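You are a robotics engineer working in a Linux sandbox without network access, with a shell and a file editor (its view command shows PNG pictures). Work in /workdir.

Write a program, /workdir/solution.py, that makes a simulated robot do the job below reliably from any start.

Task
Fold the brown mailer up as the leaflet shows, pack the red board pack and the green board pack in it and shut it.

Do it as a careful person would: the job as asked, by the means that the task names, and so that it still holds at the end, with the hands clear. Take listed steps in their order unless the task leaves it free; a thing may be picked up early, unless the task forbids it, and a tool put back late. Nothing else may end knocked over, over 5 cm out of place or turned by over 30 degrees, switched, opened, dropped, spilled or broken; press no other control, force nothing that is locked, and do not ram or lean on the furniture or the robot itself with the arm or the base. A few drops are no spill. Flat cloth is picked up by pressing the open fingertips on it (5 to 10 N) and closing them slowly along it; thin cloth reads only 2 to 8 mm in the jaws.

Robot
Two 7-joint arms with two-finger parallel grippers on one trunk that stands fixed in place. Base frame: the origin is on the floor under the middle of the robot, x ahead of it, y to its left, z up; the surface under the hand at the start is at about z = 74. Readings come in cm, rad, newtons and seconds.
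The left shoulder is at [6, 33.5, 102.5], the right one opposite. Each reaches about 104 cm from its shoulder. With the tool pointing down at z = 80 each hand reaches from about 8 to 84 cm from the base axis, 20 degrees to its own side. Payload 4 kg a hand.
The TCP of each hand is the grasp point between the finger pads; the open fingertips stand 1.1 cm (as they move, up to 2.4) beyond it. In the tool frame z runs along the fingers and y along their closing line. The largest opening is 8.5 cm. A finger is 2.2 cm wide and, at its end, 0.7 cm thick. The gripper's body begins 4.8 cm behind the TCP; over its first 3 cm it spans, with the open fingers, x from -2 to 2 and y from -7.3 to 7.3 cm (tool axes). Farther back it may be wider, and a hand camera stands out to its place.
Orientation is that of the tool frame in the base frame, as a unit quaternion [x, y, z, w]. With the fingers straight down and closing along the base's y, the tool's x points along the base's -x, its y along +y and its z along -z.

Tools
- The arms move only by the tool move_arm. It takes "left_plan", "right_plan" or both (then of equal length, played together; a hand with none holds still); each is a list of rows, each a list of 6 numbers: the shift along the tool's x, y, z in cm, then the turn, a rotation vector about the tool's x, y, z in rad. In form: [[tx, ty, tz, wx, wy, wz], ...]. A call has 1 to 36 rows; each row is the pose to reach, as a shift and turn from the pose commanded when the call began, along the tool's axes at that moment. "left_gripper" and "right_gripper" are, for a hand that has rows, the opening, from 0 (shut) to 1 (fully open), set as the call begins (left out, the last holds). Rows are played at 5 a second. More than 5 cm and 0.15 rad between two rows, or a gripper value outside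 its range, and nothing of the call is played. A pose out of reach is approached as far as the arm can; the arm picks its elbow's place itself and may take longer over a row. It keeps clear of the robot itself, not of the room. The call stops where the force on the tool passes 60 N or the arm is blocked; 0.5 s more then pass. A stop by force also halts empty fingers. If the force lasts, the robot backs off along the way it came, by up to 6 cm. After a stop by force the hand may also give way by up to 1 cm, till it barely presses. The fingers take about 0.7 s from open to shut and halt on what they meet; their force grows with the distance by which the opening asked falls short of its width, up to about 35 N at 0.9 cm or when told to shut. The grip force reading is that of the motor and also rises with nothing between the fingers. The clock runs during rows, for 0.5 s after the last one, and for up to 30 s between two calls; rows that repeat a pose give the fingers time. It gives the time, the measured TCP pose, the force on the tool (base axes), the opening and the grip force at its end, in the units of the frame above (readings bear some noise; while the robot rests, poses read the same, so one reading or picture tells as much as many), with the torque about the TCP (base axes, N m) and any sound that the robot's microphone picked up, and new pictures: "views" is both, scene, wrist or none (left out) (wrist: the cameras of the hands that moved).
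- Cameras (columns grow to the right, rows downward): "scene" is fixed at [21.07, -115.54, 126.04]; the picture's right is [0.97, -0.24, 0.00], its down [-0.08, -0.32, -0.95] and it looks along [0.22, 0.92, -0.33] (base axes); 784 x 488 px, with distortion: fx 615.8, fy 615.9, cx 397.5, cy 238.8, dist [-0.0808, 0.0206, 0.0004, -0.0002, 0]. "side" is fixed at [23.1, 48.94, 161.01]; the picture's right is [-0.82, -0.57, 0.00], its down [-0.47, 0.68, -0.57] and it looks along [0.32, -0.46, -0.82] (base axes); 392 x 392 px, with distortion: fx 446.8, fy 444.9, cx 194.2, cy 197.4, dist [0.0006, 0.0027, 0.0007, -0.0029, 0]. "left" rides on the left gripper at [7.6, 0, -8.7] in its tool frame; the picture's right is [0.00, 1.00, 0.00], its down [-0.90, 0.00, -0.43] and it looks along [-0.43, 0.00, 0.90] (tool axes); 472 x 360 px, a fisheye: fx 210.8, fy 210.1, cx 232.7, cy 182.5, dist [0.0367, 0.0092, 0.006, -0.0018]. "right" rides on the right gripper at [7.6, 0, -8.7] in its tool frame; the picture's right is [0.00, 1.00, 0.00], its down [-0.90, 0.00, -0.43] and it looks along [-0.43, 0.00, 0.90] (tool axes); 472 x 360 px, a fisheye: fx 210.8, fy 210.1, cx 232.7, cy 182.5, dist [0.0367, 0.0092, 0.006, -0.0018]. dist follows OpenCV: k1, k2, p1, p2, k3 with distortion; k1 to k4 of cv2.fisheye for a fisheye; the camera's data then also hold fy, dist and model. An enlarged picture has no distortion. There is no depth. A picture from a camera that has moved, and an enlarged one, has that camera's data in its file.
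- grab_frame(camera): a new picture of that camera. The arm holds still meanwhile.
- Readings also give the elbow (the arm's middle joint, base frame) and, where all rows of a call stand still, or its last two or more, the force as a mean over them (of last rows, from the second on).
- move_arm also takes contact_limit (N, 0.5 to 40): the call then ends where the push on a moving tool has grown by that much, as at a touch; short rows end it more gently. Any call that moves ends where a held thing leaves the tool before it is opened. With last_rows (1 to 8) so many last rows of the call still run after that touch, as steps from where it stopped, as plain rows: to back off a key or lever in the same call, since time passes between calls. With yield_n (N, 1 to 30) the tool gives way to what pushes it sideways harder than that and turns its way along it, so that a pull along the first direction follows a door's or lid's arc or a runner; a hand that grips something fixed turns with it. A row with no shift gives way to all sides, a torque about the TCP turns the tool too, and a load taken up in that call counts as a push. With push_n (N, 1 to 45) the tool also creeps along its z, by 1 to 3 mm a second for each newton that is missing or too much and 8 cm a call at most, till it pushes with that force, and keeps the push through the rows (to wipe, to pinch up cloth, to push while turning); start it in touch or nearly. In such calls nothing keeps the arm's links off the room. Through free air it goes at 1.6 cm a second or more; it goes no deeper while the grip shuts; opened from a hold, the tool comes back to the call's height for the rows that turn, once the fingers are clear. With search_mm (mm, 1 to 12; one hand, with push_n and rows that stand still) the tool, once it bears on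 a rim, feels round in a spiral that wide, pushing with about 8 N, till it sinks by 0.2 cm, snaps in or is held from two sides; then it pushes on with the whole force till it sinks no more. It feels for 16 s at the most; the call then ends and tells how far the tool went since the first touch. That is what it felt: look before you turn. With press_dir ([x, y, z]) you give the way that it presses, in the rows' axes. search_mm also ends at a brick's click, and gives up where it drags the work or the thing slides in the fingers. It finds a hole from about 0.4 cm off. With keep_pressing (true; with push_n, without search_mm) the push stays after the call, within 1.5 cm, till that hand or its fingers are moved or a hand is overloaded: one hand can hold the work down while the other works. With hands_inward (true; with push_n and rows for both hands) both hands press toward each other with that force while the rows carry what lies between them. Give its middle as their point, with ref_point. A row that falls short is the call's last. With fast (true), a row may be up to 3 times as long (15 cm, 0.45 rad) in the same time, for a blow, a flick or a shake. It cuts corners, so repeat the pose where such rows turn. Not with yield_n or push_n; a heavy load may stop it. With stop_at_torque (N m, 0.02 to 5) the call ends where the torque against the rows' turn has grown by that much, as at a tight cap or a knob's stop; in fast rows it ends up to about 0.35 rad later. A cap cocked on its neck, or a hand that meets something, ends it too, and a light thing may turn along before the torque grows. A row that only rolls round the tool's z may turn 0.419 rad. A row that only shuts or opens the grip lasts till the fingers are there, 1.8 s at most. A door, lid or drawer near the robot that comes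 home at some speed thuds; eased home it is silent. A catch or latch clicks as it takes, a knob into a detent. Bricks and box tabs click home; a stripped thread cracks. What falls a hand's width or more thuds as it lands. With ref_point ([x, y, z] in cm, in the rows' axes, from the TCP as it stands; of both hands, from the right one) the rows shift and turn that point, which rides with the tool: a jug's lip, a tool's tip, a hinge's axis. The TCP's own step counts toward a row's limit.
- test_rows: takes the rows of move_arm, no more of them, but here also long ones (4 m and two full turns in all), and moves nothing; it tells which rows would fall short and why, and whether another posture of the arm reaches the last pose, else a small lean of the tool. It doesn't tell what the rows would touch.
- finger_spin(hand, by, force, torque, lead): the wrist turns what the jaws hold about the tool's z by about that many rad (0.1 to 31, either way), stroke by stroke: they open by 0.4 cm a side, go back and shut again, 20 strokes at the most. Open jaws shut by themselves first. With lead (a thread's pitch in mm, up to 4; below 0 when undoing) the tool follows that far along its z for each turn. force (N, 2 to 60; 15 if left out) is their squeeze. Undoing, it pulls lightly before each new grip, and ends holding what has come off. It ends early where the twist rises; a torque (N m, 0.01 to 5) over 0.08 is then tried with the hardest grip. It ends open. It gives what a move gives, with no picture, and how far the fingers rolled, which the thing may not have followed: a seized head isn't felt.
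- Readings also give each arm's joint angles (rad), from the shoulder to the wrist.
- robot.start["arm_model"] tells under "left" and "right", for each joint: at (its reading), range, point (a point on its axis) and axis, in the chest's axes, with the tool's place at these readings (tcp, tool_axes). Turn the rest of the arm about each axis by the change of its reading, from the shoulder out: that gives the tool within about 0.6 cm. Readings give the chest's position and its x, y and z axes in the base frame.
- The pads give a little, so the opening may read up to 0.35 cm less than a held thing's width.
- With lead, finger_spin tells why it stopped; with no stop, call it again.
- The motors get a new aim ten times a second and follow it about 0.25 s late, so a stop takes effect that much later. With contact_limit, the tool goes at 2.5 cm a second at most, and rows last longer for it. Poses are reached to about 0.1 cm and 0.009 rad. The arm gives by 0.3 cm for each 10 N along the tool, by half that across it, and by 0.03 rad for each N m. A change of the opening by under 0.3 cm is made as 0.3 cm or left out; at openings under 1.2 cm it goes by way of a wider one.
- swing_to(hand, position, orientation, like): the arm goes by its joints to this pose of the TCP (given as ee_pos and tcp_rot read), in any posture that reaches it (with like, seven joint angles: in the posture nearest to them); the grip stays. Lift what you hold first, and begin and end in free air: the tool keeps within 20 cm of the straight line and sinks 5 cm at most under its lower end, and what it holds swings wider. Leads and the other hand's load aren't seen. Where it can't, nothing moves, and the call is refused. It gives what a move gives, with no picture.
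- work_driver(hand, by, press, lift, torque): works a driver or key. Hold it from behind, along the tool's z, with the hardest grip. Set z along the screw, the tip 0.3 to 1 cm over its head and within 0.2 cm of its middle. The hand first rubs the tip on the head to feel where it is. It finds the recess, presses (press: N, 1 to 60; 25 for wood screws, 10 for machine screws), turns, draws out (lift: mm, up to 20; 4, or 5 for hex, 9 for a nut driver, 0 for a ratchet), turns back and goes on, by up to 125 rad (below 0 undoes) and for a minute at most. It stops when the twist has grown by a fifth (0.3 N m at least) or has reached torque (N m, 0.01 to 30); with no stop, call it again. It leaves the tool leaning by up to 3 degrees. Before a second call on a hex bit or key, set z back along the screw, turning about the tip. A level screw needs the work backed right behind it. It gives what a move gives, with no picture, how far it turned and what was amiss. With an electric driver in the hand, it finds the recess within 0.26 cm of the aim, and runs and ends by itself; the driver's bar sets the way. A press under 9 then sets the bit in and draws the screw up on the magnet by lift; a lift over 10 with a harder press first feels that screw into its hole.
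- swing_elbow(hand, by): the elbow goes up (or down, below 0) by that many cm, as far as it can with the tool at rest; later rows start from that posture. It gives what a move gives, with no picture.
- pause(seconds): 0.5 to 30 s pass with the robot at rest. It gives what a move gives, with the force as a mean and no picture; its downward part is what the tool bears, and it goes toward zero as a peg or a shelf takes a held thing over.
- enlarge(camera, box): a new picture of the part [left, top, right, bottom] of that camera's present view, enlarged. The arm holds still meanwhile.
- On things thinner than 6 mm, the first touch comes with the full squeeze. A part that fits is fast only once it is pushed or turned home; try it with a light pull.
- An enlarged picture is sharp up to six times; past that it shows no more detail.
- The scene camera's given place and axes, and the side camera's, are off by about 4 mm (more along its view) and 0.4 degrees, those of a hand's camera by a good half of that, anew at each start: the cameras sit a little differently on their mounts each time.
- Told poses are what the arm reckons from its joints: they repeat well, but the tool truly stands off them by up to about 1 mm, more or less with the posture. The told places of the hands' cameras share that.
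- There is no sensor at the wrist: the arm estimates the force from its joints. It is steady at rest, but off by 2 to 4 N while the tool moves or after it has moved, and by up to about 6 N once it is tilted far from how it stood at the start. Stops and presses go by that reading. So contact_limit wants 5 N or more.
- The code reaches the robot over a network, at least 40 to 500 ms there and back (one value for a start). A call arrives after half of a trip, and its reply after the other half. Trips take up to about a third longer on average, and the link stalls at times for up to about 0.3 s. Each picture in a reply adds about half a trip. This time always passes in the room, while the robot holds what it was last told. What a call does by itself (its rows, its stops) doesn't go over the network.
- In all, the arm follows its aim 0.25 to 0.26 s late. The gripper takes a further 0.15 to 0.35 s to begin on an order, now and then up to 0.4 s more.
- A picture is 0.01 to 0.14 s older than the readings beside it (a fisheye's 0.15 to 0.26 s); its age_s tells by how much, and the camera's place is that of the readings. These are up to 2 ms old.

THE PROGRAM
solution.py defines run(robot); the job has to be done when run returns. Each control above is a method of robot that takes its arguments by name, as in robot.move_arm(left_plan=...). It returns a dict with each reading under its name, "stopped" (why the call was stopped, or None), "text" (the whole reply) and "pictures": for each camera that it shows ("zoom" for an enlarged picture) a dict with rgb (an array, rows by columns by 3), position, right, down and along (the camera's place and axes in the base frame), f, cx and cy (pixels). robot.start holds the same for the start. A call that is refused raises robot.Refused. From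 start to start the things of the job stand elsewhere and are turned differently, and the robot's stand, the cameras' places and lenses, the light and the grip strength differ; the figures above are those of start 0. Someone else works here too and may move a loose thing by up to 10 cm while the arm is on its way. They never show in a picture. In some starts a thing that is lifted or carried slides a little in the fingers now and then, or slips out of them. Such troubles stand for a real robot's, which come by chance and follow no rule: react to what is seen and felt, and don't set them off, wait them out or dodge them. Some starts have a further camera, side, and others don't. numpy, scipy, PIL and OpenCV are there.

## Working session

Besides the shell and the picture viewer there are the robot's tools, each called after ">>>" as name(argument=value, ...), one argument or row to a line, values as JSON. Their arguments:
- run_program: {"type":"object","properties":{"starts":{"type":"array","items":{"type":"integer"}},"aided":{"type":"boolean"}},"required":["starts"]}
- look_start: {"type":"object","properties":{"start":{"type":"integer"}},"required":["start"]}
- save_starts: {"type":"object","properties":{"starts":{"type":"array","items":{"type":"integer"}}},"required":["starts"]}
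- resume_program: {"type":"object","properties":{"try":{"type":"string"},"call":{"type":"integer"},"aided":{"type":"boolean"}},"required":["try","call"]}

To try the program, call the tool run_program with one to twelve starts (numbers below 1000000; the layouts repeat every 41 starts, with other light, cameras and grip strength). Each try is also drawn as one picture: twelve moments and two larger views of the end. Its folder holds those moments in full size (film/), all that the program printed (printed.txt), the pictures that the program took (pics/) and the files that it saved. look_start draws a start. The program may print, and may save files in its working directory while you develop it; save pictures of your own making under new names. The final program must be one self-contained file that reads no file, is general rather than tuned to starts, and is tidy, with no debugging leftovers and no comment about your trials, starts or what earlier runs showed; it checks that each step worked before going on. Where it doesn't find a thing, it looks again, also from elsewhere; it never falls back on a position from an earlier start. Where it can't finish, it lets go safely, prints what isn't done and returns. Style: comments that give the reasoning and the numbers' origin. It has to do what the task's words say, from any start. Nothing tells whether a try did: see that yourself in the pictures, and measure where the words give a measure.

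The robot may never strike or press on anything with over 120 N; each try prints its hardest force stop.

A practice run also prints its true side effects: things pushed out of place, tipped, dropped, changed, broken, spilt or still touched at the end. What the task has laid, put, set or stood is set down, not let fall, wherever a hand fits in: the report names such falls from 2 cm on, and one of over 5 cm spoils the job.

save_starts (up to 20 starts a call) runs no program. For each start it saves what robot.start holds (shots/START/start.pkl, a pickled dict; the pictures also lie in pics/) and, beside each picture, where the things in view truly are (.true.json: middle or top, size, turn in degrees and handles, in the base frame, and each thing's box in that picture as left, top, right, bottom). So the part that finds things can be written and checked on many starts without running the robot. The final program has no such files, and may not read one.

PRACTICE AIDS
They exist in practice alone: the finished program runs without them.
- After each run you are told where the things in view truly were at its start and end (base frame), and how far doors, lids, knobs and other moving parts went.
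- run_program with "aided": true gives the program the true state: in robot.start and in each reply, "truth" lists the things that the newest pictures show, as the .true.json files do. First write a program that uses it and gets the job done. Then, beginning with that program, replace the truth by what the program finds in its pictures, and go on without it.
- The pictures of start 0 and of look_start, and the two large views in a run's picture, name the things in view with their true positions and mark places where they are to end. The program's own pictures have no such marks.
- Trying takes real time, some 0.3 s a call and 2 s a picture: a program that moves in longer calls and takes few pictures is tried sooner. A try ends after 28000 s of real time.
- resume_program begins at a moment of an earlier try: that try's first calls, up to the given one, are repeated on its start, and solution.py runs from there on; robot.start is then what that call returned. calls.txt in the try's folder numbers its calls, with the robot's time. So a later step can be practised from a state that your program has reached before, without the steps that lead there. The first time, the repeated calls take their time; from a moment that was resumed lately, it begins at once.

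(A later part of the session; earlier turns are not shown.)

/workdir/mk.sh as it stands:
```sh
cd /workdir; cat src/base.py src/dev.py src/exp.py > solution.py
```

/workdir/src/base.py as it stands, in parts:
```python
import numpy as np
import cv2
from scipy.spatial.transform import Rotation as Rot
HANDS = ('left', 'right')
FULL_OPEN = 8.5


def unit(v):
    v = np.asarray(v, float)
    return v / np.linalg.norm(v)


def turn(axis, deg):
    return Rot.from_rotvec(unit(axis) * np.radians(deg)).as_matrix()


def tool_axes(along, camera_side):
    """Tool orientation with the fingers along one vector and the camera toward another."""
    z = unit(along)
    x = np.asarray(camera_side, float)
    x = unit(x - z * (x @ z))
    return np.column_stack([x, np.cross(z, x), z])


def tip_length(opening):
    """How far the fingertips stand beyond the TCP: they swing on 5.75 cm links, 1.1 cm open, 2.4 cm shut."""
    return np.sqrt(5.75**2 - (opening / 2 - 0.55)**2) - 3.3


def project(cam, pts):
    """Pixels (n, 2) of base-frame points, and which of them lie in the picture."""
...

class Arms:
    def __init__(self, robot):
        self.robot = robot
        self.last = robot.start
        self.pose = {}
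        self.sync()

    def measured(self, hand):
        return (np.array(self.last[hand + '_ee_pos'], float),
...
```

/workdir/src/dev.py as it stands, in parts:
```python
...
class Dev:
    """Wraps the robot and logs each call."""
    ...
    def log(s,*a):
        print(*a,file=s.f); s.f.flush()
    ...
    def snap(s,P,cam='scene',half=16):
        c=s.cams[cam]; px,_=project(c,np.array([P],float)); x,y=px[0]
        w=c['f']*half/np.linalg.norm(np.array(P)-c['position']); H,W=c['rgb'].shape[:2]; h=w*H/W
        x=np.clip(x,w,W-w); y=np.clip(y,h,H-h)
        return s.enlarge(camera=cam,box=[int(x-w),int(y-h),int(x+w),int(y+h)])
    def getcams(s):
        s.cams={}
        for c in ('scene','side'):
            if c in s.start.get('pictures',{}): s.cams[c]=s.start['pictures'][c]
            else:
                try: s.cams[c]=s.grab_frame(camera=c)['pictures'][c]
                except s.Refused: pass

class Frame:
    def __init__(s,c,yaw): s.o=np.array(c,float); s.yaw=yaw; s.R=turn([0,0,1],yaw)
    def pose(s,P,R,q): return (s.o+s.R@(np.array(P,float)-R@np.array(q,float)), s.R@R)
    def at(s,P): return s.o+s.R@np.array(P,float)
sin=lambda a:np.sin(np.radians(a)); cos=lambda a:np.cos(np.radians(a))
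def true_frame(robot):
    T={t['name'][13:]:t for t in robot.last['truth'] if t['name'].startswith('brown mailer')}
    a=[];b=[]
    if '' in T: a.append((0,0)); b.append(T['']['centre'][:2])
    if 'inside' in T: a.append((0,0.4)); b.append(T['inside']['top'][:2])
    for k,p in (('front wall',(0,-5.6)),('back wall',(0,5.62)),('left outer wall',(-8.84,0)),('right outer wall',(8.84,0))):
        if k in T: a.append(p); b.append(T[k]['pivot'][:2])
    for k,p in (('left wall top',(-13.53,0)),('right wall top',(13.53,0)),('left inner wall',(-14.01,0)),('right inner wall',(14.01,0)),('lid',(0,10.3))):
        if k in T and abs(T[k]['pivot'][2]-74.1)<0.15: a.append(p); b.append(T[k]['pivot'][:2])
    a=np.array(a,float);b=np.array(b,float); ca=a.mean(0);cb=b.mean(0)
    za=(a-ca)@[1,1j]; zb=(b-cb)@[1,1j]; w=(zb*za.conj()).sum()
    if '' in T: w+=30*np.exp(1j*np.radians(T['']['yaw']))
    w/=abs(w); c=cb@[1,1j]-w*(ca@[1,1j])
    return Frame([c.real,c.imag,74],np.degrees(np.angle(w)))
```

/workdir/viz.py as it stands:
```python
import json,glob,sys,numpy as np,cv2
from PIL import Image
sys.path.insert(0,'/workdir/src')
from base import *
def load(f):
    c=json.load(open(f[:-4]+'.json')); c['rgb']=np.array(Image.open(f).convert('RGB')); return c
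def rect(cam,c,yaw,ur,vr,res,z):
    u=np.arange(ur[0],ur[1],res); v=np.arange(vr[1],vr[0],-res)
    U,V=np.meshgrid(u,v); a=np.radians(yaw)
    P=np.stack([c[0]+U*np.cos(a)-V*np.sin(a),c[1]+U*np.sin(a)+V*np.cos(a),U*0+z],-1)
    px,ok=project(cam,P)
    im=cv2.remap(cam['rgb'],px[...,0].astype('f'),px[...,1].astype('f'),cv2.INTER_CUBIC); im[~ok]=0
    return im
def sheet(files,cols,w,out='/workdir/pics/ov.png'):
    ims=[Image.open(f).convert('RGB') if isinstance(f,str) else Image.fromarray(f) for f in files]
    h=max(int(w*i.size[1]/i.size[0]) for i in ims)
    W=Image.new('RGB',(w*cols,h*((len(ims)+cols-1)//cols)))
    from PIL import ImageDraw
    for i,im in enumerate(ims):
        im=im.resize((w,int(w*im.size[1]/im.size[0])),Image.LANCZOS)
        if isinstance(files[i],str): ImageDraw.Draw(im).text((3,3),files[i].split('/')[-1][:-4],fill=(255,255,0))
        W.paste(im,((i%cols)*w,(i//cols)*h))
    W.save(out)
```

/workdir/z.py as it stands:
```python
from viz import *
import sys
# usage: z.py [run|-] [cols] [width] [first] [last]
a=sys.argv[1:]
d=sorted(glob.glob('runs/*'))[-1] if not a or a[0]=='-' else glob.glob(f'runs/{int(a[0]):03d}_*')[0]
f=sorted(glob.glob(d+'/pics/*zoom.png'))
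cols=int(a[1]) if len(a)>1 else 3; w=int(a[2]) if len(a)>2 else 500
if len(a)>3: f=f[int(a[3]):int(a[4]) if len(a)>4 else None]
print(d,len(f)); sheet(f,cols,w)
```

View /workdir/pics/ov.png

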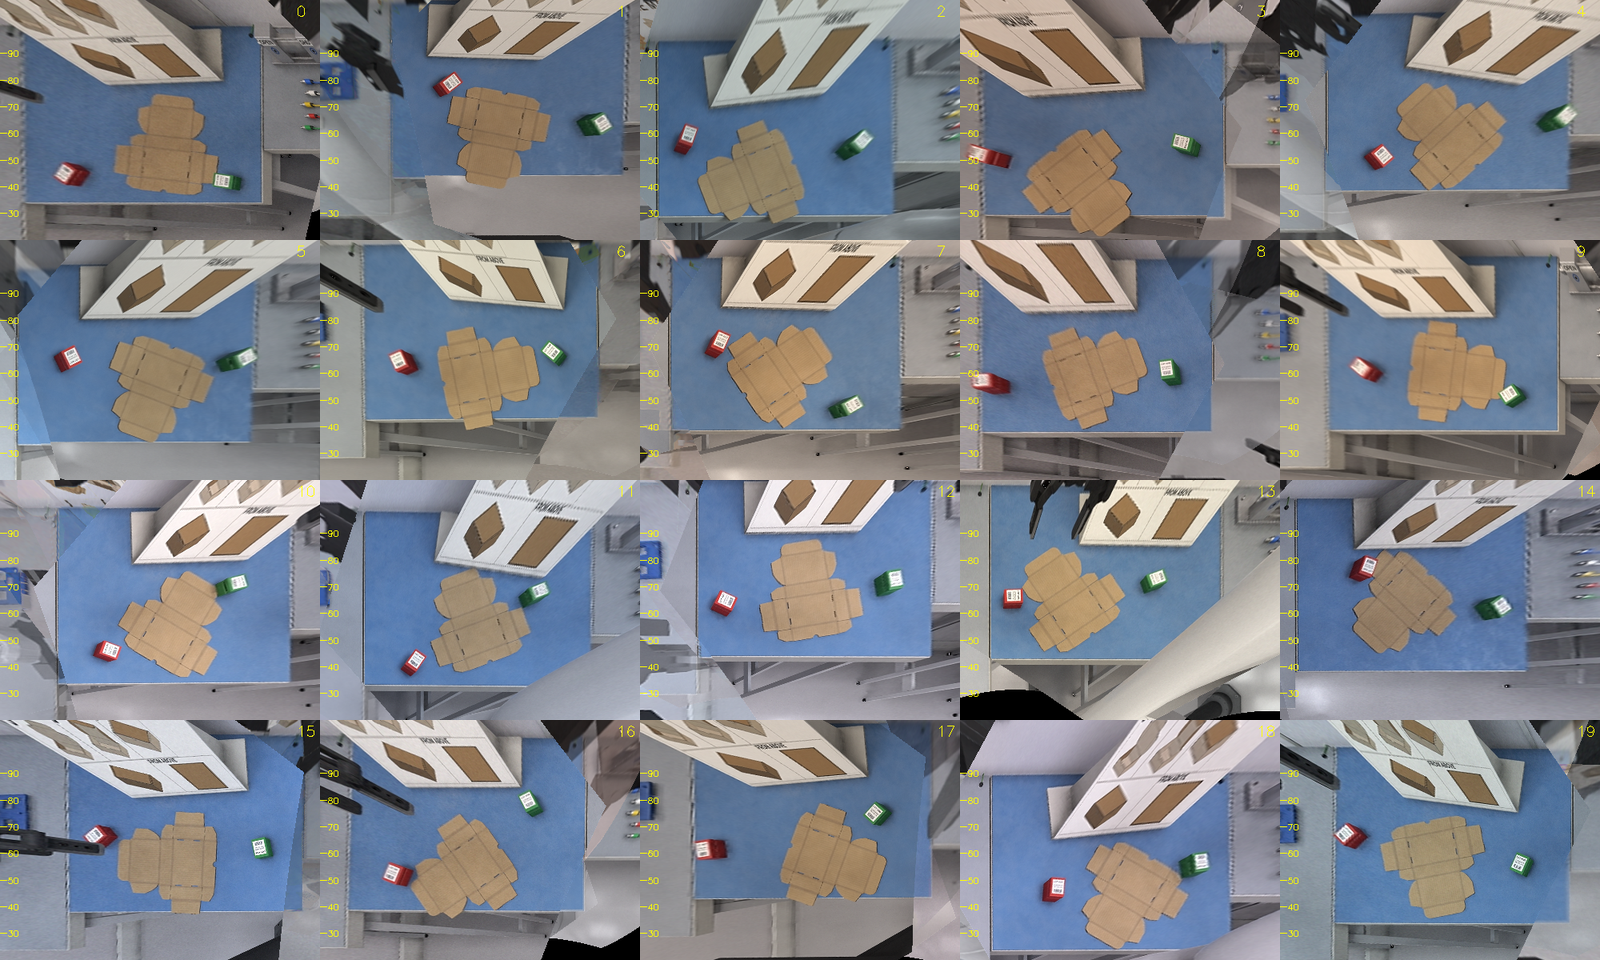

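```bash
cd /workdir
python3 - <<'E'
s=open('src/base.py').read()
s=s[:s.index('class Arms:')]
s=s.replace('''def tool_axes(along, camera_side):
    """Tool orientation with the fingers along one vector and the camera toward another."""
    z = unit(along)
    x = np.asarray(camera_side, float)
    x = unit(x - z * (x @ z))
    return np.column_stack([x, np.cross(z, x), z])
''','''def sin(deg):
    return np.sin(np.radians(deg))


def cos(deg):
    return np.cos(np.radians(deg))


def wrap(deg, middle=0.0):
    return (deg - middle + 180) % 360 - 180 + middle


def bearing(v):
    return np.degrees(np.arctan2(v[1], v[0]))


def heading(deg):
    return np.array([cos(deg), sin(deg)])


def attitude(lean, spin):
    """Tool axes. From fingers-down with the camera toward the bearing `spin`, the hand's
    body is leant along the level vector `lean`, whose length is the angle in degrees."""
    tilt = Rot.from_rotvec(np.radians([-lean[1], lean[0], 0])).as_matrix()
    return tilt @ turn(UP, spin) @ np.diag([1.0, -1.0, -1.0])


def lean_and_spin(axes, hand):
    """The inverse of attitude, with the spin counted within the range of that hand's last joint."""
    back = -axes[:, 2]
    lean = heading(bearing(back)) * np.degrees(np.arccos(np.clip(back[2], -1, 1)))
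    camera = Rot.from_rotvec(np.radians([lean[1], -lean[0], 0])).apply(axes[:, 0])
    return np.append(lean, wrap(bearing(camera), MID_SPIN[hand]))
''')
s=s.replace("FULL_OPEN = 8.5\n","""OTHER = {'left': 'right', 'right': 'left'}
SIDE = {'left': 1, 'right': -1}
MID_SPIN = {'left': -50, 'right': 50}
FULL_OPEN = 8.5
UP = np.array([0.0, 0.0, 1.0])
""")
s+='''class Frame:
    def __init__(self, origin, yaw):
        self.origin, self.yaw, self.axes = np.array(origin, float), yaw, turn(UP, yaw)

    def at(self, local):
        return self.origin + np.asarray(local, float) @ self.axes.T

    def local(self, point):
        return (np.asarray(point, float) - self.origin) @ self.axes

    def sub(self, origin, yaw):
        return Frame(self.at(origin), self.yaw + yaw)

    def pose(self, place, lean, spin, point=(0, 0, 2.4)):
        """The tool pose that puts `point` (tool axes; the shut fingertips if left out) at `place`."""
        axes = self.axes @ attitude(lean, spin)
        return self.at(place) - axes @ np.asarray(point, float), axes


class Arms:
    def __init__(self, robot):
        self.robot = robot
        self.last = robot.start
        self.pose = {}
        self.sync()

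    def measured(self, hand):
        return (np.array(self.last[hand + '_ee_pos'], float),
                Rot.from_quat(self.last[hand + '_tcp_rot']).as_matrix())

    def force(self, hand):
        return np.array(self.last[hand + '_wrist_force'], float)

    def opening(self, hand):
        return self.last[hand + '_opening']

    def sync(self, hands=HANDS):
        for hand in hands:
            self.pose[hand] = self.measured(hand)

    def rows(self, paths, step, swing):
        rows = {h: [] for h in paths}
        now = {h: self.pose[h] for h in paths}
        for i in range(max(len(p) for p in paths.values())):
            goal = {h: p[min(i, len(p) - 1)] for h, p in paths.items()}
            ends = {h: (lean_and_spin(now[h][1], h), lean_and_spin(goal[h][1], h)) for h in paths}

            def between(h, t):
                a = ends[h][0] + t * (ends[h][1] - ends[h][0])
                return now[h][0] + t * (goal[h][0] - now[h][0]), attitude(a[:2], a[2])

            n = 1
            for h in paths:
                rate = max(Rot.from_matrix(between(h, t)[1].T @ between(h, t + 0.05)[1]).magnitude() / 0.05
                           for t in (0, 0.5, 0.95))
                n = max(n, int(np.ceil(max(np.linalg.norm(goal[h][0] - now[h][0]) / step, rate / swing))))
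            for h in paths:
                rows[h] += [between(h, k / n) for k in range(1, n + 1)]
            now = goal
        return rows

    def move(self, paths, step=4.5, swing=0.14, grip=None, hold=0, **options):
        """Takes the hands through their lists of poses, in step. Returns why it ended early, or None."""
        rows = {h: r + r[-1:] * hold for h, r in self.rows(paths, step, swing).items()}
        total, i = len(next(iter(rows.values()))), 0
        while i < total:
            n = min(36, total - i)
            plans = {}
            for h in rows:
                p0, r0 = self.pose[h]
                plans[h] = [list(r0.T @ (p - p0)) + list(Rot.from_matrix(r0.T @ r).as_rotvec())
                            for p, r in rows[h][i:i + n]]
                n = min([n] + [k for k, row in enumerate(plans[h]) if np.linalg.norm(row[3:]) > 2.0])
            args = {h + '_plan': [[float(x) for x in row] for row in plans[h][:n]] for h in plans}
            if grip and i == 0:
                args.update({h + '_gripper': float(np.clip(g / FULL_OPEN, 0, 1)) for h, g in grip.items()})
            self.last = self.robot.move_arm(**args, **options)
            why = self.last['stopped'] or ('short' if 'as far as the arm can' in self.last['text'] else None)
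            if why:
                self.sync(rows)
                return why
            i += n
            for h in rows:
                self.pose[h] = rows[h][i - 1]
        return None
'''
open('src/base.py','w').write(s)
s=open('src/dev.py').read()
a=s.index('class Frame:'); b=s.index('def true_frame')
open('src/dev.py','w').write(s[:a]+s[b:])
E
cat > src/job.py <<'E'


CARD = 0.16
HAND_BALLS = np.array([[0, 0, 0.5, 1.5], [0, 3, -5, 3], [0, -3, -5, 3], [0, 0, -10, 4.8], [0, 0, -16, 4.8],
                       [0, 0, -23, 5], [0, 0, -31, 6], [7.6, 0, -8.7, 2.6], [6, 0, -17, 4.5], [-4.8, 0, -10, 2.8]])


class Trouble(Exception):
    pass


def arm_shape(hand, pose):
    """Balls (x, y, z, radius) round the hand and forearm, and the distance from shoulder to wrist."""
    p, axes = pose
    shoulder = np.array([6, 33.5 * SIDE[hand], 102.5])
    wrist = p - 31 * axes[:, 2]
    span = np.linalg.norm(wrist - shoulder)
    along = (wrist - shoulder) / span
    a = min((42.1**2 - 31.4**2 + span**2) / (2 * span), 42.1)
    elbow = shoulder + a * along + np.sqrt(42.1**2 - a * a) * unit(UP - along * along[2])
    forearm = [np.append(wrist + t * (elbow - wrist), 5.5) for t in (0.25, 0.5, 0.75, 1)]
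    return np.vstack([np.column_stack([p + HAND_BALLS[:, :3] @ axes.T, HAND_BALLS[:, 3]]), forearm]), span


def clearance(a, b):
    return (np.linalg.norm(a[:, None, :3] - b[None, :, :3], axis=2) - a[:, None, 3] - b[None, :, 3]).min()


def raised(pose, by):
    return pose[0] + by * UP, pose[1]


def backed(pose, by):
    return pose[0] - by * pose[1][:, 2], pose[1]


class Job:
    def __init__(self, robot):
        self.robot = robot
        self.arms = Arms(robot)
        self.table = 74.0
        self.box = None

    def go(self, hand, *poses, grip=None, **options):
        self.go_both({hand: poses}, grip=None if grip is None else {hand: grip}, **options)

    def go_both(self, paths, **options):
        why = self.arms.move(paths, **options)
        if why:
            raise Trouble(why)

    def travel(self, goals, over, grip=None):
        """Free-air moves: up to the height `over`, across, and down to the goals."""
        paths = {}
        for hand, goal in goals.items():
            now = self.arms.pose[hand]
            paths[hand] = [raised(p, max(0, self.table + over + 2.4 - p[0][2])) for p in (now, goal)] + [goal]
        self.go_both(paths, grip=grip, hold=1)
        self.arms.sync(goals)

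    def rest(self, hand):
        return Frame([0, 0, self.table], 0).pose([50, 26 * SIDE[hand], 20], [0, 0], 30 * SIDE[hand])

    def hold_pose(self, frame, place, lean, spin):
        """Shut fingers with their lowest corner on the card at `place`."""
        axes = attitude(lean, spin)
        low = [-1.1 * np.sign(axes[2, 0]), -0.35 * np.sign(axes[2, 1]), 2.4]
        return frame.pose([place[0], place[1], CARD], lean, spin, low)

    def press(self, hand, pose, force=20):
        self.go(hand, raised(pose, 0.3), raised(pose, -0.3), step=0.7)
        for _ in range(3):
            missing = force - self.arms.force(hand)[2]
            if abs(missing) < 4:
                return
            self.go(hand, raised(self.arms.pose[hand], -missing / 25), step=0.5)
        raise Trouble('no hold on the card')

    def flick(self, hand, crease, width, spin):
        """crease: frame on the crease with x toward the free edge."""
        corner = [-1.1 * cos(spin), 0, 2.4]

        def tip(x, z):
            return crease.pose([x, 0, z], [-1, 0], spin, corner)

        def push():
            return (self.arms.force(hand) - idle) @ crease.axes[:, 0]

        for attempt in range(4):
            self.go(hand, tip(width + 0.8, 0.6))
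            idle = self.arms.force(hand)
            self.go(hand, tip(width + 0.8, -0.25), step=0.5)
            p, axes = self.arms.measured(hand)
            floor = max(crease.local(p + axes @ corner)[2], -0.15)
            r = width - 0.5
            self.go(hand, tip(width + 0.3, floor - 0.12), tip(r, floor - 0.12), step=0.5)
            for _ in range(3):
                if push() > 8:
                    break
                r -= min(0.3, (10.5 - push()) / 22)
                self.go(hand, tip(r, floor - 0.12))
            self.go(hand, *[tip(r * cos(a), floor - 0.08 + r * sin(a)) for a in (3, 7, 12, 18, 25, 32, 40)])
            held = push() > 3.5
            self.go(hand, tip(width + 0.1, 2.5), tip(width + 0.8, 1.5))
            if held:
                return
        raise Trouble('a flap does not come off the table')

    def turn_blank(self, goal):
        box = self.box
        side = -1 if cos(box.yaw) > 0 else 1
        swing = wrap(goal.yaw - box.yaw)
        crease = box.sub([14.01 * side, 0, 0], 90 - 90 * side)
        best = None
        for hand in HANDS:
            holder = OTHER[hand]
            for spin in (0, 180):
                work = crease.pose([4, 0, 0], [0, 0], spin, [-1.1 * cos(spin), 0, 2.4])
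                for grip_spin in (90, -90):
                    grip = crease.pose([0.8, 0, 2.5], [15, 0], grip_spin)
                    first = wrap(crease.yaw + grip_spin - MID_SPIN[hand])
                    twist = max(abs(first), abs(first + swing), abs(wrap(crease.yaw + spin - MID_SPIN[hand])))
                    shapes = [arm_shape(hand, p) for p in (work, grip)]
                    if twist > 150 or max(s[1] for s in shapes) > 72:
                        continue
                    balls = np.vstack([s[0] for s in shapes])
                    for toward in range(90, 271, 15):
                        for lean in (25, 35):
                            for off in (-70, -35, 0, 35, 70):
                                if abs(wrap(crease.yaw + toward + off - MID_SPIN[holder])) > 140:
                                    continue
                                hold = self.hold_pose(crease, [-4.3, 0], lean * heading(toward), toward + off)
                                shape, span = arm_shape(holder, hold)
                                score = min(clearance(balls, shape), 72 - span, 5) - 0.01 * twist - 0.02 * lean
                                if best is None or score > best[0]:
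                                    best = score, hand, spin, grip_spin, hold, (toward, lean, off, span, clearance(balls, shape))
        _, hand, spin, grip_spin, hold, info = best
        self.robot.log(best[:4], info)
        holder = OTHER[hand]
        self.travel({holder: raised(hold, 1.5), hand: crease.pose([6.5, 0, 2], [0, 0], spin)}, 8,
                    grip={hand: 0, holder: 0})
        self.press(holder, hold)
        self.flick(hand, crease, 4.54, spin)
        gap = 2.0
        lower = [0, gap / 2 * sin(grip_spin), tip_length(gap)]

        def scoop(x, z, lean):
            return crease.pose([x, 0, z], [lean, 0], grip_spin, lower)

        self.go(hand, scoop(6, 3.5, 10), scoop(5.6, 1.5, 38), scoop(5.2, 0.5, 38), grip=gap)
        self.go(hand, scoop(3.8, 0.5, 38), scoop(2.8, 1.0, 38), scoop(1.7, 1.7, 35), scoop(0.55, 2.4, 15), step=0.8)
        self.robot.snap(crease.origin)
        pinch = crease.pose([0.47, 0, 2.4], [15, 0], grip_spin)
        self.go(hand, pinch, grip=0, hold=3, step=0.4)
        self.go(holder, raised(hold, 2), raised(hold, 10), self.rest(holder))
        pivot = np.array([0, 5.5, 0])
        local = box.local(pinch[0]), box.axes.T @ pinch[1]
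        path = []
        for yaw in box.yaw + np.linspace(0, swing, int(abs(swing) / 7) + 2):
            frame = Frame(goal.at(pivot), yaw).sub(-pivot, 0)
            path.append((frame.at(local[0]), frame.axes @ local[1]))
        self.go(hand, *path, step=2.5)
        self.go(hand, path[-1], grip=3.5, hold=2)
        self.go(hand, backed(path[-1], 5))
        self.creased = side

    def front_wall(self):
        box = self.box
        hand = 'left' if box.origin[1] > 0 else 'right'
        holder, s = OTHER[hand], SIDE[hand]
        crease = box.sub([2.6 * s, -5.6, 0], -90)
        hold = self.hold_pose(box, [2 * s, 4.5], [-18 * s, 22], 90 + 90 * s)
        self.travel({holder: raised(hold, 1.5), hand: crease.pose([6.6, 0, 2], [0, 0], 0)}, 8,
                    grip={hand: 0, holder: 0})
        self.press(holder, hold)
        self.flick(hand, crease, 4.63, 0)

        def tip(x, z):
            return crease.pose([x, 0, z], [0, 0], 0, [-1.1, 0, 2.4])

        self.go(hand, tip(5.3, 0.2), tip(4.35, 0.2), *[tip(4.4 * cos(a), 4.4 * sin(a) - 0.8) for a in (20, 30, 40, 50)],
                tip(1.5, 2.9), *[tip(3.3 * cos(a) + 0.08, 3.3 * sin(a) + 0.1) for a in (90, 105, 120, 133, 143)], step=1, hold=2)
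        self.go(hand, tip(-1.2, 3.6), tip(1, 4), tip(2.8, 4), tip(3, 7), step=1.5)

    def back_wall(self):
        box = self.box
        s = -self.creased
        holder = 'left' if s > 0 else 'right'
        hand = OTHER[holder]
        crease = box.sub([4.3 * s, 5.65, 0], 90)
        hold = self.hold_pose(box, [13 * s, -1.5], [35 * s, 0], 90 - 90 * s)
        spin = 90 * SIDE[hand]
        back = [0, -0.7 * sin(spin), 2.3]

        def tip(x, z, lean):
            return crease.pose([x, 0, z], [lean, 0], spin, back)

        def under(a, lean):
            r = 19.7 - max(a, 0) / 100
            return tip(r * cos(a) - 2 * sin(lean), r * sin(a) - 2 * cos(lean), lean)

        self.travel({holder: raised(hold, 1.5), hand: tip(22, 2, 35)}, 8, grip={hand: 0, holder: 0})
        self.press(holder, hold)
        self.go(hand, tip(21.5, -3, 35), under(-4, 35), step=2)
        self.go(hand, under(0, 35), under(10, 40), under(20, 45), under(30, 48), step=2)
        self.robot.snap(crease.origin + 5 * UP, half=22)
        self.go(hand, under(40, 50), under(50, 52), under(60, 55), under(66, 57), step=2)
        self.go(hand, tip(4.6, 9, 57), tip(1.2, 3.5, 57), step=2)
        self.robot.snap(crease.origin + 5 * UP, half=22)
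        self.go(hand, *[tip(3.3 * cos(a) + 0.08, 3.3 * sin(a) + 0.1, lean)
                        for a, lean in ((90, 50), (105, 42), (120, 35), (133, 28), (143, 25))], hold=2)
        self.robot.snap(crease.origin + 5 * UP, half=22)
        self.go(hand, tip(-1.2, 3.3, 40), tip(1, 3.3, 55), tip(5, 4, 55), step=1.5)
        self.go_both({hand: [tip(14, 8, 45)], holder: [raised(hold, 1), backed(raised(hold, 1), 8)]})
E
cat > src/exp.py <<'E'
def run(robot):
    robot=Dev(robot); robot.getcams()
    J=Job(robot)
    def step(name,*a):
        robot.tag=name[:9]; J.box=true_frame(robot); getattr(J,name)(*a)
    try:
        step('turn_blank',Frame([50,0,74],90))
        J.travel({h:J.rest(h) for h in HANDS},8)
        step('front_wall')
        J.travel({h:J.rest(h) for h in HANDS},8)
        step('back_wall')
    except Trouble as e: robot.log('TROUBLE',e)
    robot.snap(J.box.origin+5*UP,half=22)
E
echo 'cd /workdir; cat src/base.py src/job.py src/dev.py src/exp.py > solution.py; python3 -c "import solution"' > mk.sh; sh mk.sh; python3 - <<'E'
from viz import *
c=load('shots/0/pics/000_scene.png')
for P in ([17,-45,74],[17,45,74],[15,-45,74],[6,-33,74],[-6,0,74],[-6,-45,74]): print(P,project(c,np.array([P],float))[0].round())
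E
```

```text
[17, -45, 74] [[243. 444.]]
[17, 45, 74] [[241. 234.]]
[15, -45, 74] [[227. 446.]]
[6, -33, 74] [[166. 404.]]
[-6, 0, 74] [[120. 315.]]
[-6, -45, 74] [[ 60. 467.]]
```

>>> run_program(
  starts=[0],
  aided=true,
)

```text
start 0: the program ran to its end; ended at 41 s after 19 calls; force stops 0; side effects: none; picture: runs/010_start0/film.png
truly, at the start (base frame, cm): brown mailer middle [47.8, -4.2, 74.1], turned -96.0 degrees; red board pack middle [43.7, 27.6, 75.0], turned 54.0 degrees; brown mailer inside top [48.2, -4.2, 74.2], turned -96.0 degrees; green board pack middle [41.0, -28.1, 75.0], turned -8.0 degrees; brown mailer right inner wall middle [46.0, -20.4, 74.1], turned to 0.0 degrees (shut 90.0, open 0.0); brown mailer right wall top middle [46.3, -17.9, 74.1], turned to 0.0 degrees (shut 90.0, open 0.0); brown mailer right outer wall middle [46.6, -15.3, 74.1], turned to -0.0 degrees (shut 90.0, open 0.0); brown mailer right back ear middle [54.4, -16.0, 74.1], turned to 0.0 degrees (shut 90.0, open 0.0); brown mailer right front ear middle [38.9, -14.3, 74.1], turned to -0.0 degrees (shut 90.0, open 0.0); brown mailer right lid wing middle [62.7, -15.6, 74.1], turned to 0.0 degrees (shut 90.0, open 0.0); brown mailer back wall middle [55.7, -5.0, 74.1], turned to -0.0 degrees (shut 90.0, open 0.0); brown mailer left inner wall middle [49.6, 12.0, 74.1], turned to 0.0 degrees (shut 90.0, open 0.0); brown mailer left front ear middle [41.3, 7.6, 74.1], turned to -0.0 degrees (shut 90.0, open 0.0); brown mailer left wall top middle [49.3, 9.5, 74.1], turned to 0.0 degrees (shut 90.0, open 0.0); brown mailer left outer wall middle [49.0, 7.0, 74.1], turned to -0.0 degrees (shut 90.0, open 0.0); brown mailer front wall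 middle [40.0, -3.3, 74.1], turned to 0.0 degrees (shut 90.0, open 0.0)
truly, at the end (base frame, cm): brown mailer middle [48.8, -1.6, 74.1], turned -98.0 degrees; red board pack middle [43.7, 27.6, 75.0], turned 54.0 degrees; brown mailer inside top [49.2, -1.7, 74.2], turned -98.0 degrees; green board pack middle [41.0, -28.1, 75.0], turned -8.0 degrees; brown mailer right inner wall middle [46.5, -17.5, 75.2], turned to 26.6 degrees (shut 90.0, open 0.0); brown mailer right wall top middle [46.9, -15.2, 74.1], turned to 1.2 degrees (shut 90.0, open 0.0); brown mailer right outer wall middle [47.2, -12.7, 74.1], turned to 0.2 degrees (shut 90.0, open 0.0); brown mailer right front ear middle [39.5, -11.4, 74.1], turned to 0.6 degrees (shut 90.0, open 0.0); brown mailer right back ear middle [55.0, -13.6, 74.1], turned to 0.3 degrees (shut 90.0, open 0.0); brown mailer front wall middle [41.0, -0.5, 74.1], turned to 0.2 degrees (shut 90.0, open 0.0); brown mailer right lid wing middle [63.3, -13.5, 74.1], turned to 0.2 degrees (shut 90.0, open 0.0); brown mailer back wall middle [56.7, -2.7, 74.1], turned to 0.0 degrees (shut 90.0, open 0.0); brown mailer lid middle [64.4, -3.8, 74.1], turned to -0.0 degrees (shut 90.0, open 0.0); brown mailer left outer wall middle [50.4, 9.5, 74.1], turned to 0.2 degrees (shut 90.0, open 0.0); brown mailer left front ear middle [42.6, 10.4, 74.1], turned to -0.0 degrees (shut 90.0, open 0.0); brown mailer left back ear middle [58.1, 8.2, 74.1], turned to -0.0 degrees (shut 90.0, open 0.0)
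truly, parts that move: brown mailer right inner wall turns from 90 (shut) to 0 (open) degrees: 0 at the start, 0 to 57 on the way, 26.6 at the end; brown mailer right wall top turns from 90 (shut) to 0 (open) degrees: 0 at the start, -2.9 to 13.3 on the way, 1.2 at the end; brown mailer right outer wall turns from 90 (shut) to 0 (open) degrees: -0 at the start, -0.1 to 0.2 on the way, 0.2 at the end; brown mailer right back ear turns from 90 (shut) to 0 (open) degrees: 0 at the start, 0 to 0.3 on the way, 0.3 at the end; brown mailer right front ear turns from 90 (shut) to 0 (open) degrees: -0 at the start, -0 to 0.6 on the way, 0.6 at the end; brown mailer right lid wing turns from 90 (shut) to 0 (open) degrees: 0 at the start, 0 to 0.2 on the way, 0.2 at the end; brown mailer back wall turns from 90 (shut) to 0 (open) degrees: -0 at the start, -0 to -0 on the way, 0 at the end; brown mailer left inner wall turns from 90 (shut) to 0 (open) degrees: 0 at the start, 0 to 0 on the way, 0 at the end
```

```bash
cd /workdir; ./lg; python3 z.py - 3 500
```

```text
0 star  L[44.3,12.4,104.1] f[0,0,0] o8.5 R[49.7,-22.0,97.6] f[0,0,0] o8.5 | [47.8,-4.2,74.1] y-96 t0 
(np.float64(-0.7755924898049144), 'right', 0, -90) (180, 35, 0, np.float64(51.78095233923635), np.float64(1.387491872055839))
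1 move turn_blan L[45.3,2.1,96.2] f[1,0,-1] o0.0 R[48.0,-23.0,92.4] f[-1,-1,1] o0.0 | [47.8,-4.2,74.1] y-96 t0 
2 move turn_blan L[46.4,-8.2,88.3] f[1,1,1] o0.0 R[46.4,-24.1,87.0] f[-2,0,1] o0.0 | [47.8,-4.2,74.1] y-96 t0 
3 move turn_blan L[46.8,-13.4,78.2] f[2,0,-1] o0.0 R[45.5,-24.6,78.4] f[0,0,1] o0.0 | [47.8,-4.2,74.1] y-96 t0 
4 move turn_blan L[46.8,-13.4,76.8] f[-1,1,4] o0.0 R[45.5,-24.6,78.4] f[0,0,1] o0.0 | [47.8,-4.2,74.1] y-96 t0 
5 move turn_blan L[46.8,-13.4,76.7] f[-3,4,14] o0.0 R[45.5,-24.6,78.4] f[0,0,1] o0.0 | [47.8,-4.2,74.1] y-96 t0 
6 move turn_blan L[46.8,-13.4,76.7] f[-4,6,17] o0.0 R[45.5,-24.5,78.4] f[0,0,1] o0.0 | [47.8,-4.2,74.1] y-96 t0 
7 move turn_blan L[46.8,-13.4,76.7] f[-4,5,17] o0.0 R[45.6,-24.4,77.1] f[-2,0,1] o0.0 | [47.8,-4.2,74.1] y-96 t0 
8 move turn_blan L[46.8,-13.4,76.7] f[-4,5,17] o0.0 R[45.6,-24.4,76.4] f[-1,1,4] o0.0 | [47.8,-4.2,74.1] y-96 t0 
9 move turn_blan L[46.8,-13.4,76.7] f[-4,5,17] o0.0 R[45.7,-23.7,76.4] f[-2,-10,3] o0.0 | [47.8,-4.2,74.1] y-96 t0 
10 move turn_blan L[46.8,-13.4,76.7] f[-4,5,17] o0.0 R[45.8,-22.8,79.1] f[-3,-13,5] o0.0 | [47.8,-4.2,74.1] y-96 t0 rt13 ri22
11 move turn_blan L[46.8,-13.4,76.7] f[-4,5,17] o0.0 R[45.6,-24.5,78.0] f[0,0,1] o0.0 | [47.8,-4.2,74.1] y-96 t0 ri5
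12 move turn_blan L[46.8,-13.4,76.7] f[-4,5,17] o0.0 R[45.7,-24.0,78.9] f[0,-1,-1] o1.99 | [47.9,-4.2,74.1] y-96 t0 ri5
13 move turn_blan L[46.8,-13.4,76.7] f[-4,5,17] o0.0 R[45.7,-23.8,79.8] f[-2,0,0] o1.99 | [47.9,-4.2,74.1] y-96 t0 ri5
14 move turn_blan L[46.8,-13.5,76.7] f[-4,5,17] o0.0 R[45.6,-23.9,77.1] f[-2,-2,2] o1.99 | [47.9,-4.2,74.1] y-96 t0 ri5
15 move turn_blan L[47.2,-13.1,76.7] f[0,8,18] o0.0 R[46.4,-19.6,79.9] f[-5,-24,24] o2.26 | [48.2,-3.4,74.1] y-96 t0 rfe1 rt-2 ri49
17 move turn_blan L[47.2,-13.1,76.7] f[0,8,17] o0.0 R[46.3,-20.4,80.0] f[-8,-24,31] o0.0 | [48.2,-3.4,74.1] y-96 t0 rfe1 rt-3 ri57
18 move turn_blan L[46.8,-13.4,85.9] f[1,1,0] o0.0 R[46.3,-19.2,78.8] f[-1,-1,-1] o0.0 | [48.8,-1.6,74.1] y-98 t0 rfe1 rt1 ri27 stopped in row 3 (right hand): the held thing left the tool; the commanded pose is now the measured one
TROUBLE stopped in row 3 (right hand): the held thing left the tool; the commanded pose is now the measured one
runs/010_start0 2
```

View /workdir/pics/ov.png

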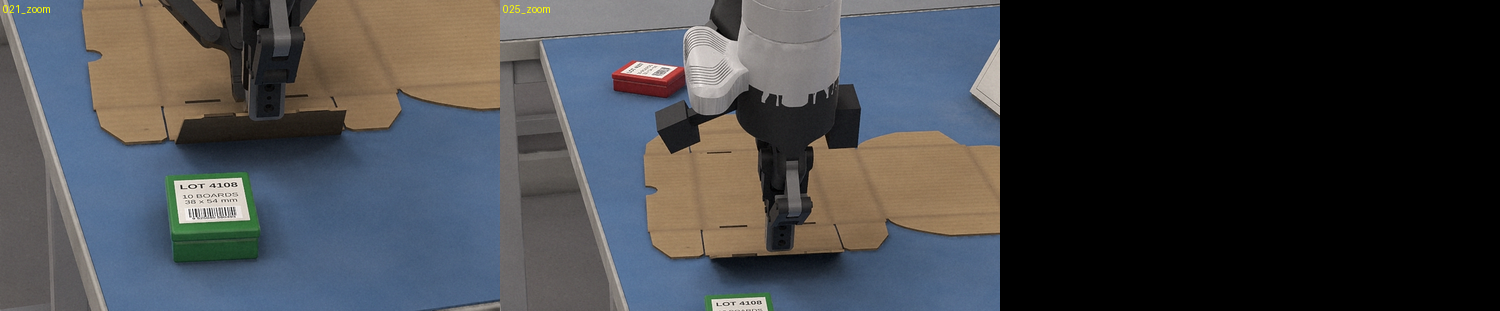

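```bash
cd /workdir; python3 - <<'E'
s=open('src/job.py').read()
s=s.replace("[tip(r * cos(a), floor - 0.08 + r * sin(a)) for a in (3, 7, 12, 18, 25, 32, 40)]","[tip(r * cos(a), floor - 0.08 + (r - a / 300) * sin(a)) for a in (3, 7, 12, 18, 25, 32, 40, 48, 56)]")
s=s.replace("self.go(hand, tip(width + 0.1, 2.5), tip(width + 0.8, 1.5))","self.go(hand, tip(width - 0.8, 3.6), tip(width + 0.8, 2.5))")
s=s.replace("""scoop(5.6, 1.5, 38), scoop(5.2, 0.5, 38), grip=gap)""","""scoop(5.6, 1.5, 32), scoop(5.2, 0.22, 32), grip=gap)""")
s=s.replace("scoop(3.8, 0.5, 38), scoop(2.8, 1.0, 38)","scoop(3.8, 0.22, 32), scoop(2.8, 0.7, 38)")
s=s.replace("missing / 25","missing / 18")
open('src/job.py','w').write(s)
s=open('src/base.py').read()
s=s.replace("import numpy as np\n","import re\n\nimport numpy as np\n",1)
s=s.replace("grip=None, hold=0, **options):","grip=None, hold=0, carrying=False, **options):")
s=s.replace("""            if why:
                self.sync(rows)
                return why
""","""            if why and 'left the tool' in why and not carrying:
                for h in HANDS:
                    if h in rows or h in why:
                        rows.setdefault(h, [self.pose[h]] * total)
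                        self.sync([h])
                i, grip = min(i + int(re.search(r'row (\\d+)', why).group(1)) - 1, total - 1), None
                continue
            if why:
                self.sync(rows)
                return why
""")
open('src/base.py','w').write(s)
E
cat > lg <<'E'
#!/bin/bash
cd /workdir; if [ -z "$1" -o "$1" = - ]; then d=$(ls -d runs/* | sort -t/ -k2 -n | tail -1); else d=$(ls -d runs/$(printf %03d $1)_*); fi; cat $d/log.txt | sed 's/; the commanded pose now lies.*got//; s/the force on the tool changed by as much as was asked/CONTACT/; s/ move / /; s/ o0.0 / /g; s/ t0 / /' | if [ -z "$2" ]; then sed 's/L\[[^]]*\] f/L/; s/R\[[^]]*\] f/R/'; else cat; fi
E
sh mk.sh
```

```text
(no output)
```

>>> run_program(
  starts=[0],
  aided=true,
)

```text
start 0: the program ran to its end; ended at 51 s after 29 calls; force stops 0; side effects: pk box right side is still touched; picture: runs/011_start0/film.png
truly, at the start (base frame, cm): brown mailer middle [47.8, -4.2, 74.1], turned -96.0 degrees; red board pack middle [43.7, 27.6, 75.0], turned 54.0 degrees; brown mailer inside top [48.2, -4.2, 74.2], turned -96.0 degrees; green board pack middle [41.0, -28.1, 75.0], turned -8.0 degrees; brown mailer right inner wall middle [46.0, -20.4, 74.1], turned to 0.0 degrees (shut 90.0, open 0.0); brown mailer right wall top middle [46.3, -17.9, 74.1], turned to 0.0 degrees (shut 90.0, open 0.0); brown mailer right outer wall middle [46.6, -15.3, 74.1], turned to -0.0 degrees (shut 90.0, open 0.0); brown mailer right back ear middle [54.4, -16.0, 74.1], turned to 0.0 degrees (shut 90.0, open 0.0); brown mailer right front ear middle [38.9, -14.3, 74.1], turned to -0.0 degrees (shut 90.0, open 0.0); brown mailer right lid wing middle [62.7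, -15.6, 74.1], turned to 0.0 degrees (shut 90.0, open 0.0); brown mailer back wall middle [55.7, -5.0, 74.1], turned to -0.0 degrees (shut 90.0, open 0.0); brown mailer left inner wall middle [49.6, 12.0, 74.1], turned to 0.0 degrees (shut 90.0, open 0.0); brown mailer left front ear middle [41.3, 7.6, 74.1], turned to -0.0 degrees (shut 90.0, open 0.0); brown mailer left wall top middle [49.3, 9.5, 74.1], turned to 0.0 degrees (shut 90.0, open 0.0); brown mailer left outer wall middle [49.0, 7.0, 74.1], turned to -0.0 degrees (shut 90.0, open 0.0); brown mailer front wall middle [40.0, -3.3, 74.1], turned to 0.0 degrees (shut 90.0, open 0.0)
truly, at the end (base frame, cm): brown mailer middle [47.9, -4.2, 74.1], turned -96.0 degrees; red board pack middle [43.7, 27.6, 75.0], turned 54.0 degrees; brown mailer inside top [48.3, -4.3, 74.2], turned -96.0 degrees; green board pack middle [41.0, -28.1, 75.0], turned -8.0 degrees; brown mailer right outer wall middle [46.6, -15.4, 74.1], turned to 0.1 degrees (shut 90.0, open 0.0); brown mailer right wall top middle [46.4, -17.9, 74.1], turned to 0.4 degrees (shut 90.0, open 0.0); brown mailer right inner wall middle [46.1, -20.2, 75.1], turned to 25.8 degrees (shut 90.0, open 0.0); brown mailer right back ear middle [54.4, -16.0, 74.1], turned to 0.1 degrees (shut 90.0, open 0.0); brown mailer right front ear middle [38.9, -14.3, 74.1], turned to 0.1 degrees (shut 90.0, open 0.0); brown mailer back wall middle [55.8, -5.1, 74.1], turned to 0.0 degrees (shut 90.0, open 0.0); brown mailer front wall middle [40.0, -3.4, 74.1], turned to 0.0 degrees (shut 90.0, open 0.0); brown mailer right lid wing middle [62.8, -15.7, 74.1], turned to 0.1 degrees (shut 90.0, open 0.0); brown mailer lid middle [63.6, -6.0, 74.1], turned to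 -0.0 degrees (shut 90.0, open 0.0); brown mailer left outer wall middle [49.1, 6.9, 74.1], turned to -0.0 degrees (shut 90.0, open 0.0); brown mailer left back ear middle [56.8, 5.9, 74.1], turned to -0.0 degrees (shut 90.0, open 0.0); brown mailer left front ear middle [41.3, 7.6, 74.1], turned to -0.0 degrees (shut 90.0, open 0.0)
truly, parts that move: brown mailer right inner wall turns from 90 (shut) to 0 (open) degrees: 0 at the start, 0 to 52.2 on the way, 25.8 at the end; brown mailer right wall top turns from 90 (shut) to 0 (open) degrees: 0 at the start, 0 to 13.2 on the way, 0.4 at the end; brown mailer right outer wall turns from 90 (shut) to 0 (open) degrees: -0 at the start, -0 to 0.1 on the way, 0.1 at the end; brown mailer right back ear turns from 90 (shut) to 0 (open) degrees: 0 at the start, 0 to 0.1 on the way, 0.1 at the end; brown mailer right front ear turns from 90 (shut) to 0 (open) degrees: -0 at the start, -0 to 0.1 on the way, 0.1 at the end; brown mailer right lid wing turns from 90 (shut) to 0 (open) degrees: 0 at the start, 0 to 0.1 on the way, 0.1 at the end; brown mailer back wall turns from 90 (shut) to 0 (open) degrees: -0 at the start, -0 to -0 on the way, 0 at the end; brown mailer left inner wall turns from 90 (shut) to 0 (open) degrees: 0 at the start, 0 to 0 on the way, 0 at the end
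```

```bash
cd /workdir; ./lg | tail -n +10; python3 z.py - 3 500
```

```text
8 turn_blan L[-4,6,17] R[-3,-9,4] | [47.8,-4.2,74.1] y-96 
9 turn_blan L[-4,6,17] R[-4,-2,0] | [47.8,-4.2,74.1] y-96 rt13 ri50
10 turn_blan L[-4,6,17] R[0,0,2] | [47.8,-4.2,74.1] y-96 ri22
11 turn_blan L[-4,6,17] R[-2,1,2] | [47.9,-4.2,74.1] y-96 ri22
12 turn_blan L[-4,6,17] R[-2,0,6] | [47.9,-4.2,74.1] y-96 ri22
13 turn_blan L[-3,6,17] R[-2,-7,5] | [47.9,-4.2,74.1] y-96 ri22
14 turn_blan L[-3,6,17] R[-2,-9,5] | [47.9,-4.2,74.1] y-96 ri22
15 turn_blan L[-3,6,17] R[0,-2,-1] | [47.9,-4.2,74.1] y-96 rt12 ri51
16 turn_blan L[-3,6,18] R[-2,0,-1] | [47.9,-4.2,74.1] y-96 ri24
17 turn_blan L[-3,5,17] R[-2,1,0] | [47.9,-4.2,74.1] y-96 ri24
18 turn_blan L[-2,5,17] R[-4,1,6] | [47.9,-4.2,74.1] y-96 ri24
19 turn_blan L[-2,5,17] R[-2,-5,4] | [47.9,-4.2,74.1] y-96 ri24
20 turn_blan L[-2,5,17] R[-3,-8,5] | [47.9,-4.2,74.1] y-96 ri24
21 turn_blan L[-2,5,17] R[-2,-2,0] | [47.9,-4.2,74.1] y-96 rt12 ri51
22 turn_blan L[-2,5,17] R[-2,0,-1] | [47.9,-4.2,74.1] y-96 ri25
23 turn_blan L[-2,5,17] R[-2,0,1] | [47.9,-4.2,74.1] y-96 ri25
24 turn_blan L[-2,5,17] R[-3,0,6] | [47.9,-4.2,74.1] y-96 ri25
25 turn_blan L[-2,5,17] R[-2,-5,5] | [47.9,-4.2,74.1] y-96 ri25
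26 turn_blan L[-2,5,17] R[-2,-9,5] | [47.9,-4.2,74.1] y-96 ri25
27 turn_blan L[-2,5,17] R[-2,-1,0] | [47.9,-4.2,74.1] y-96 rt12 ri52
28 turn_blan L[-2,5,17] R[-1,-1,0] | [47.9,-4.2,74.1] y-96 ri26
TROUBLE a flap does not come off the table
runs/011_start0 1
```

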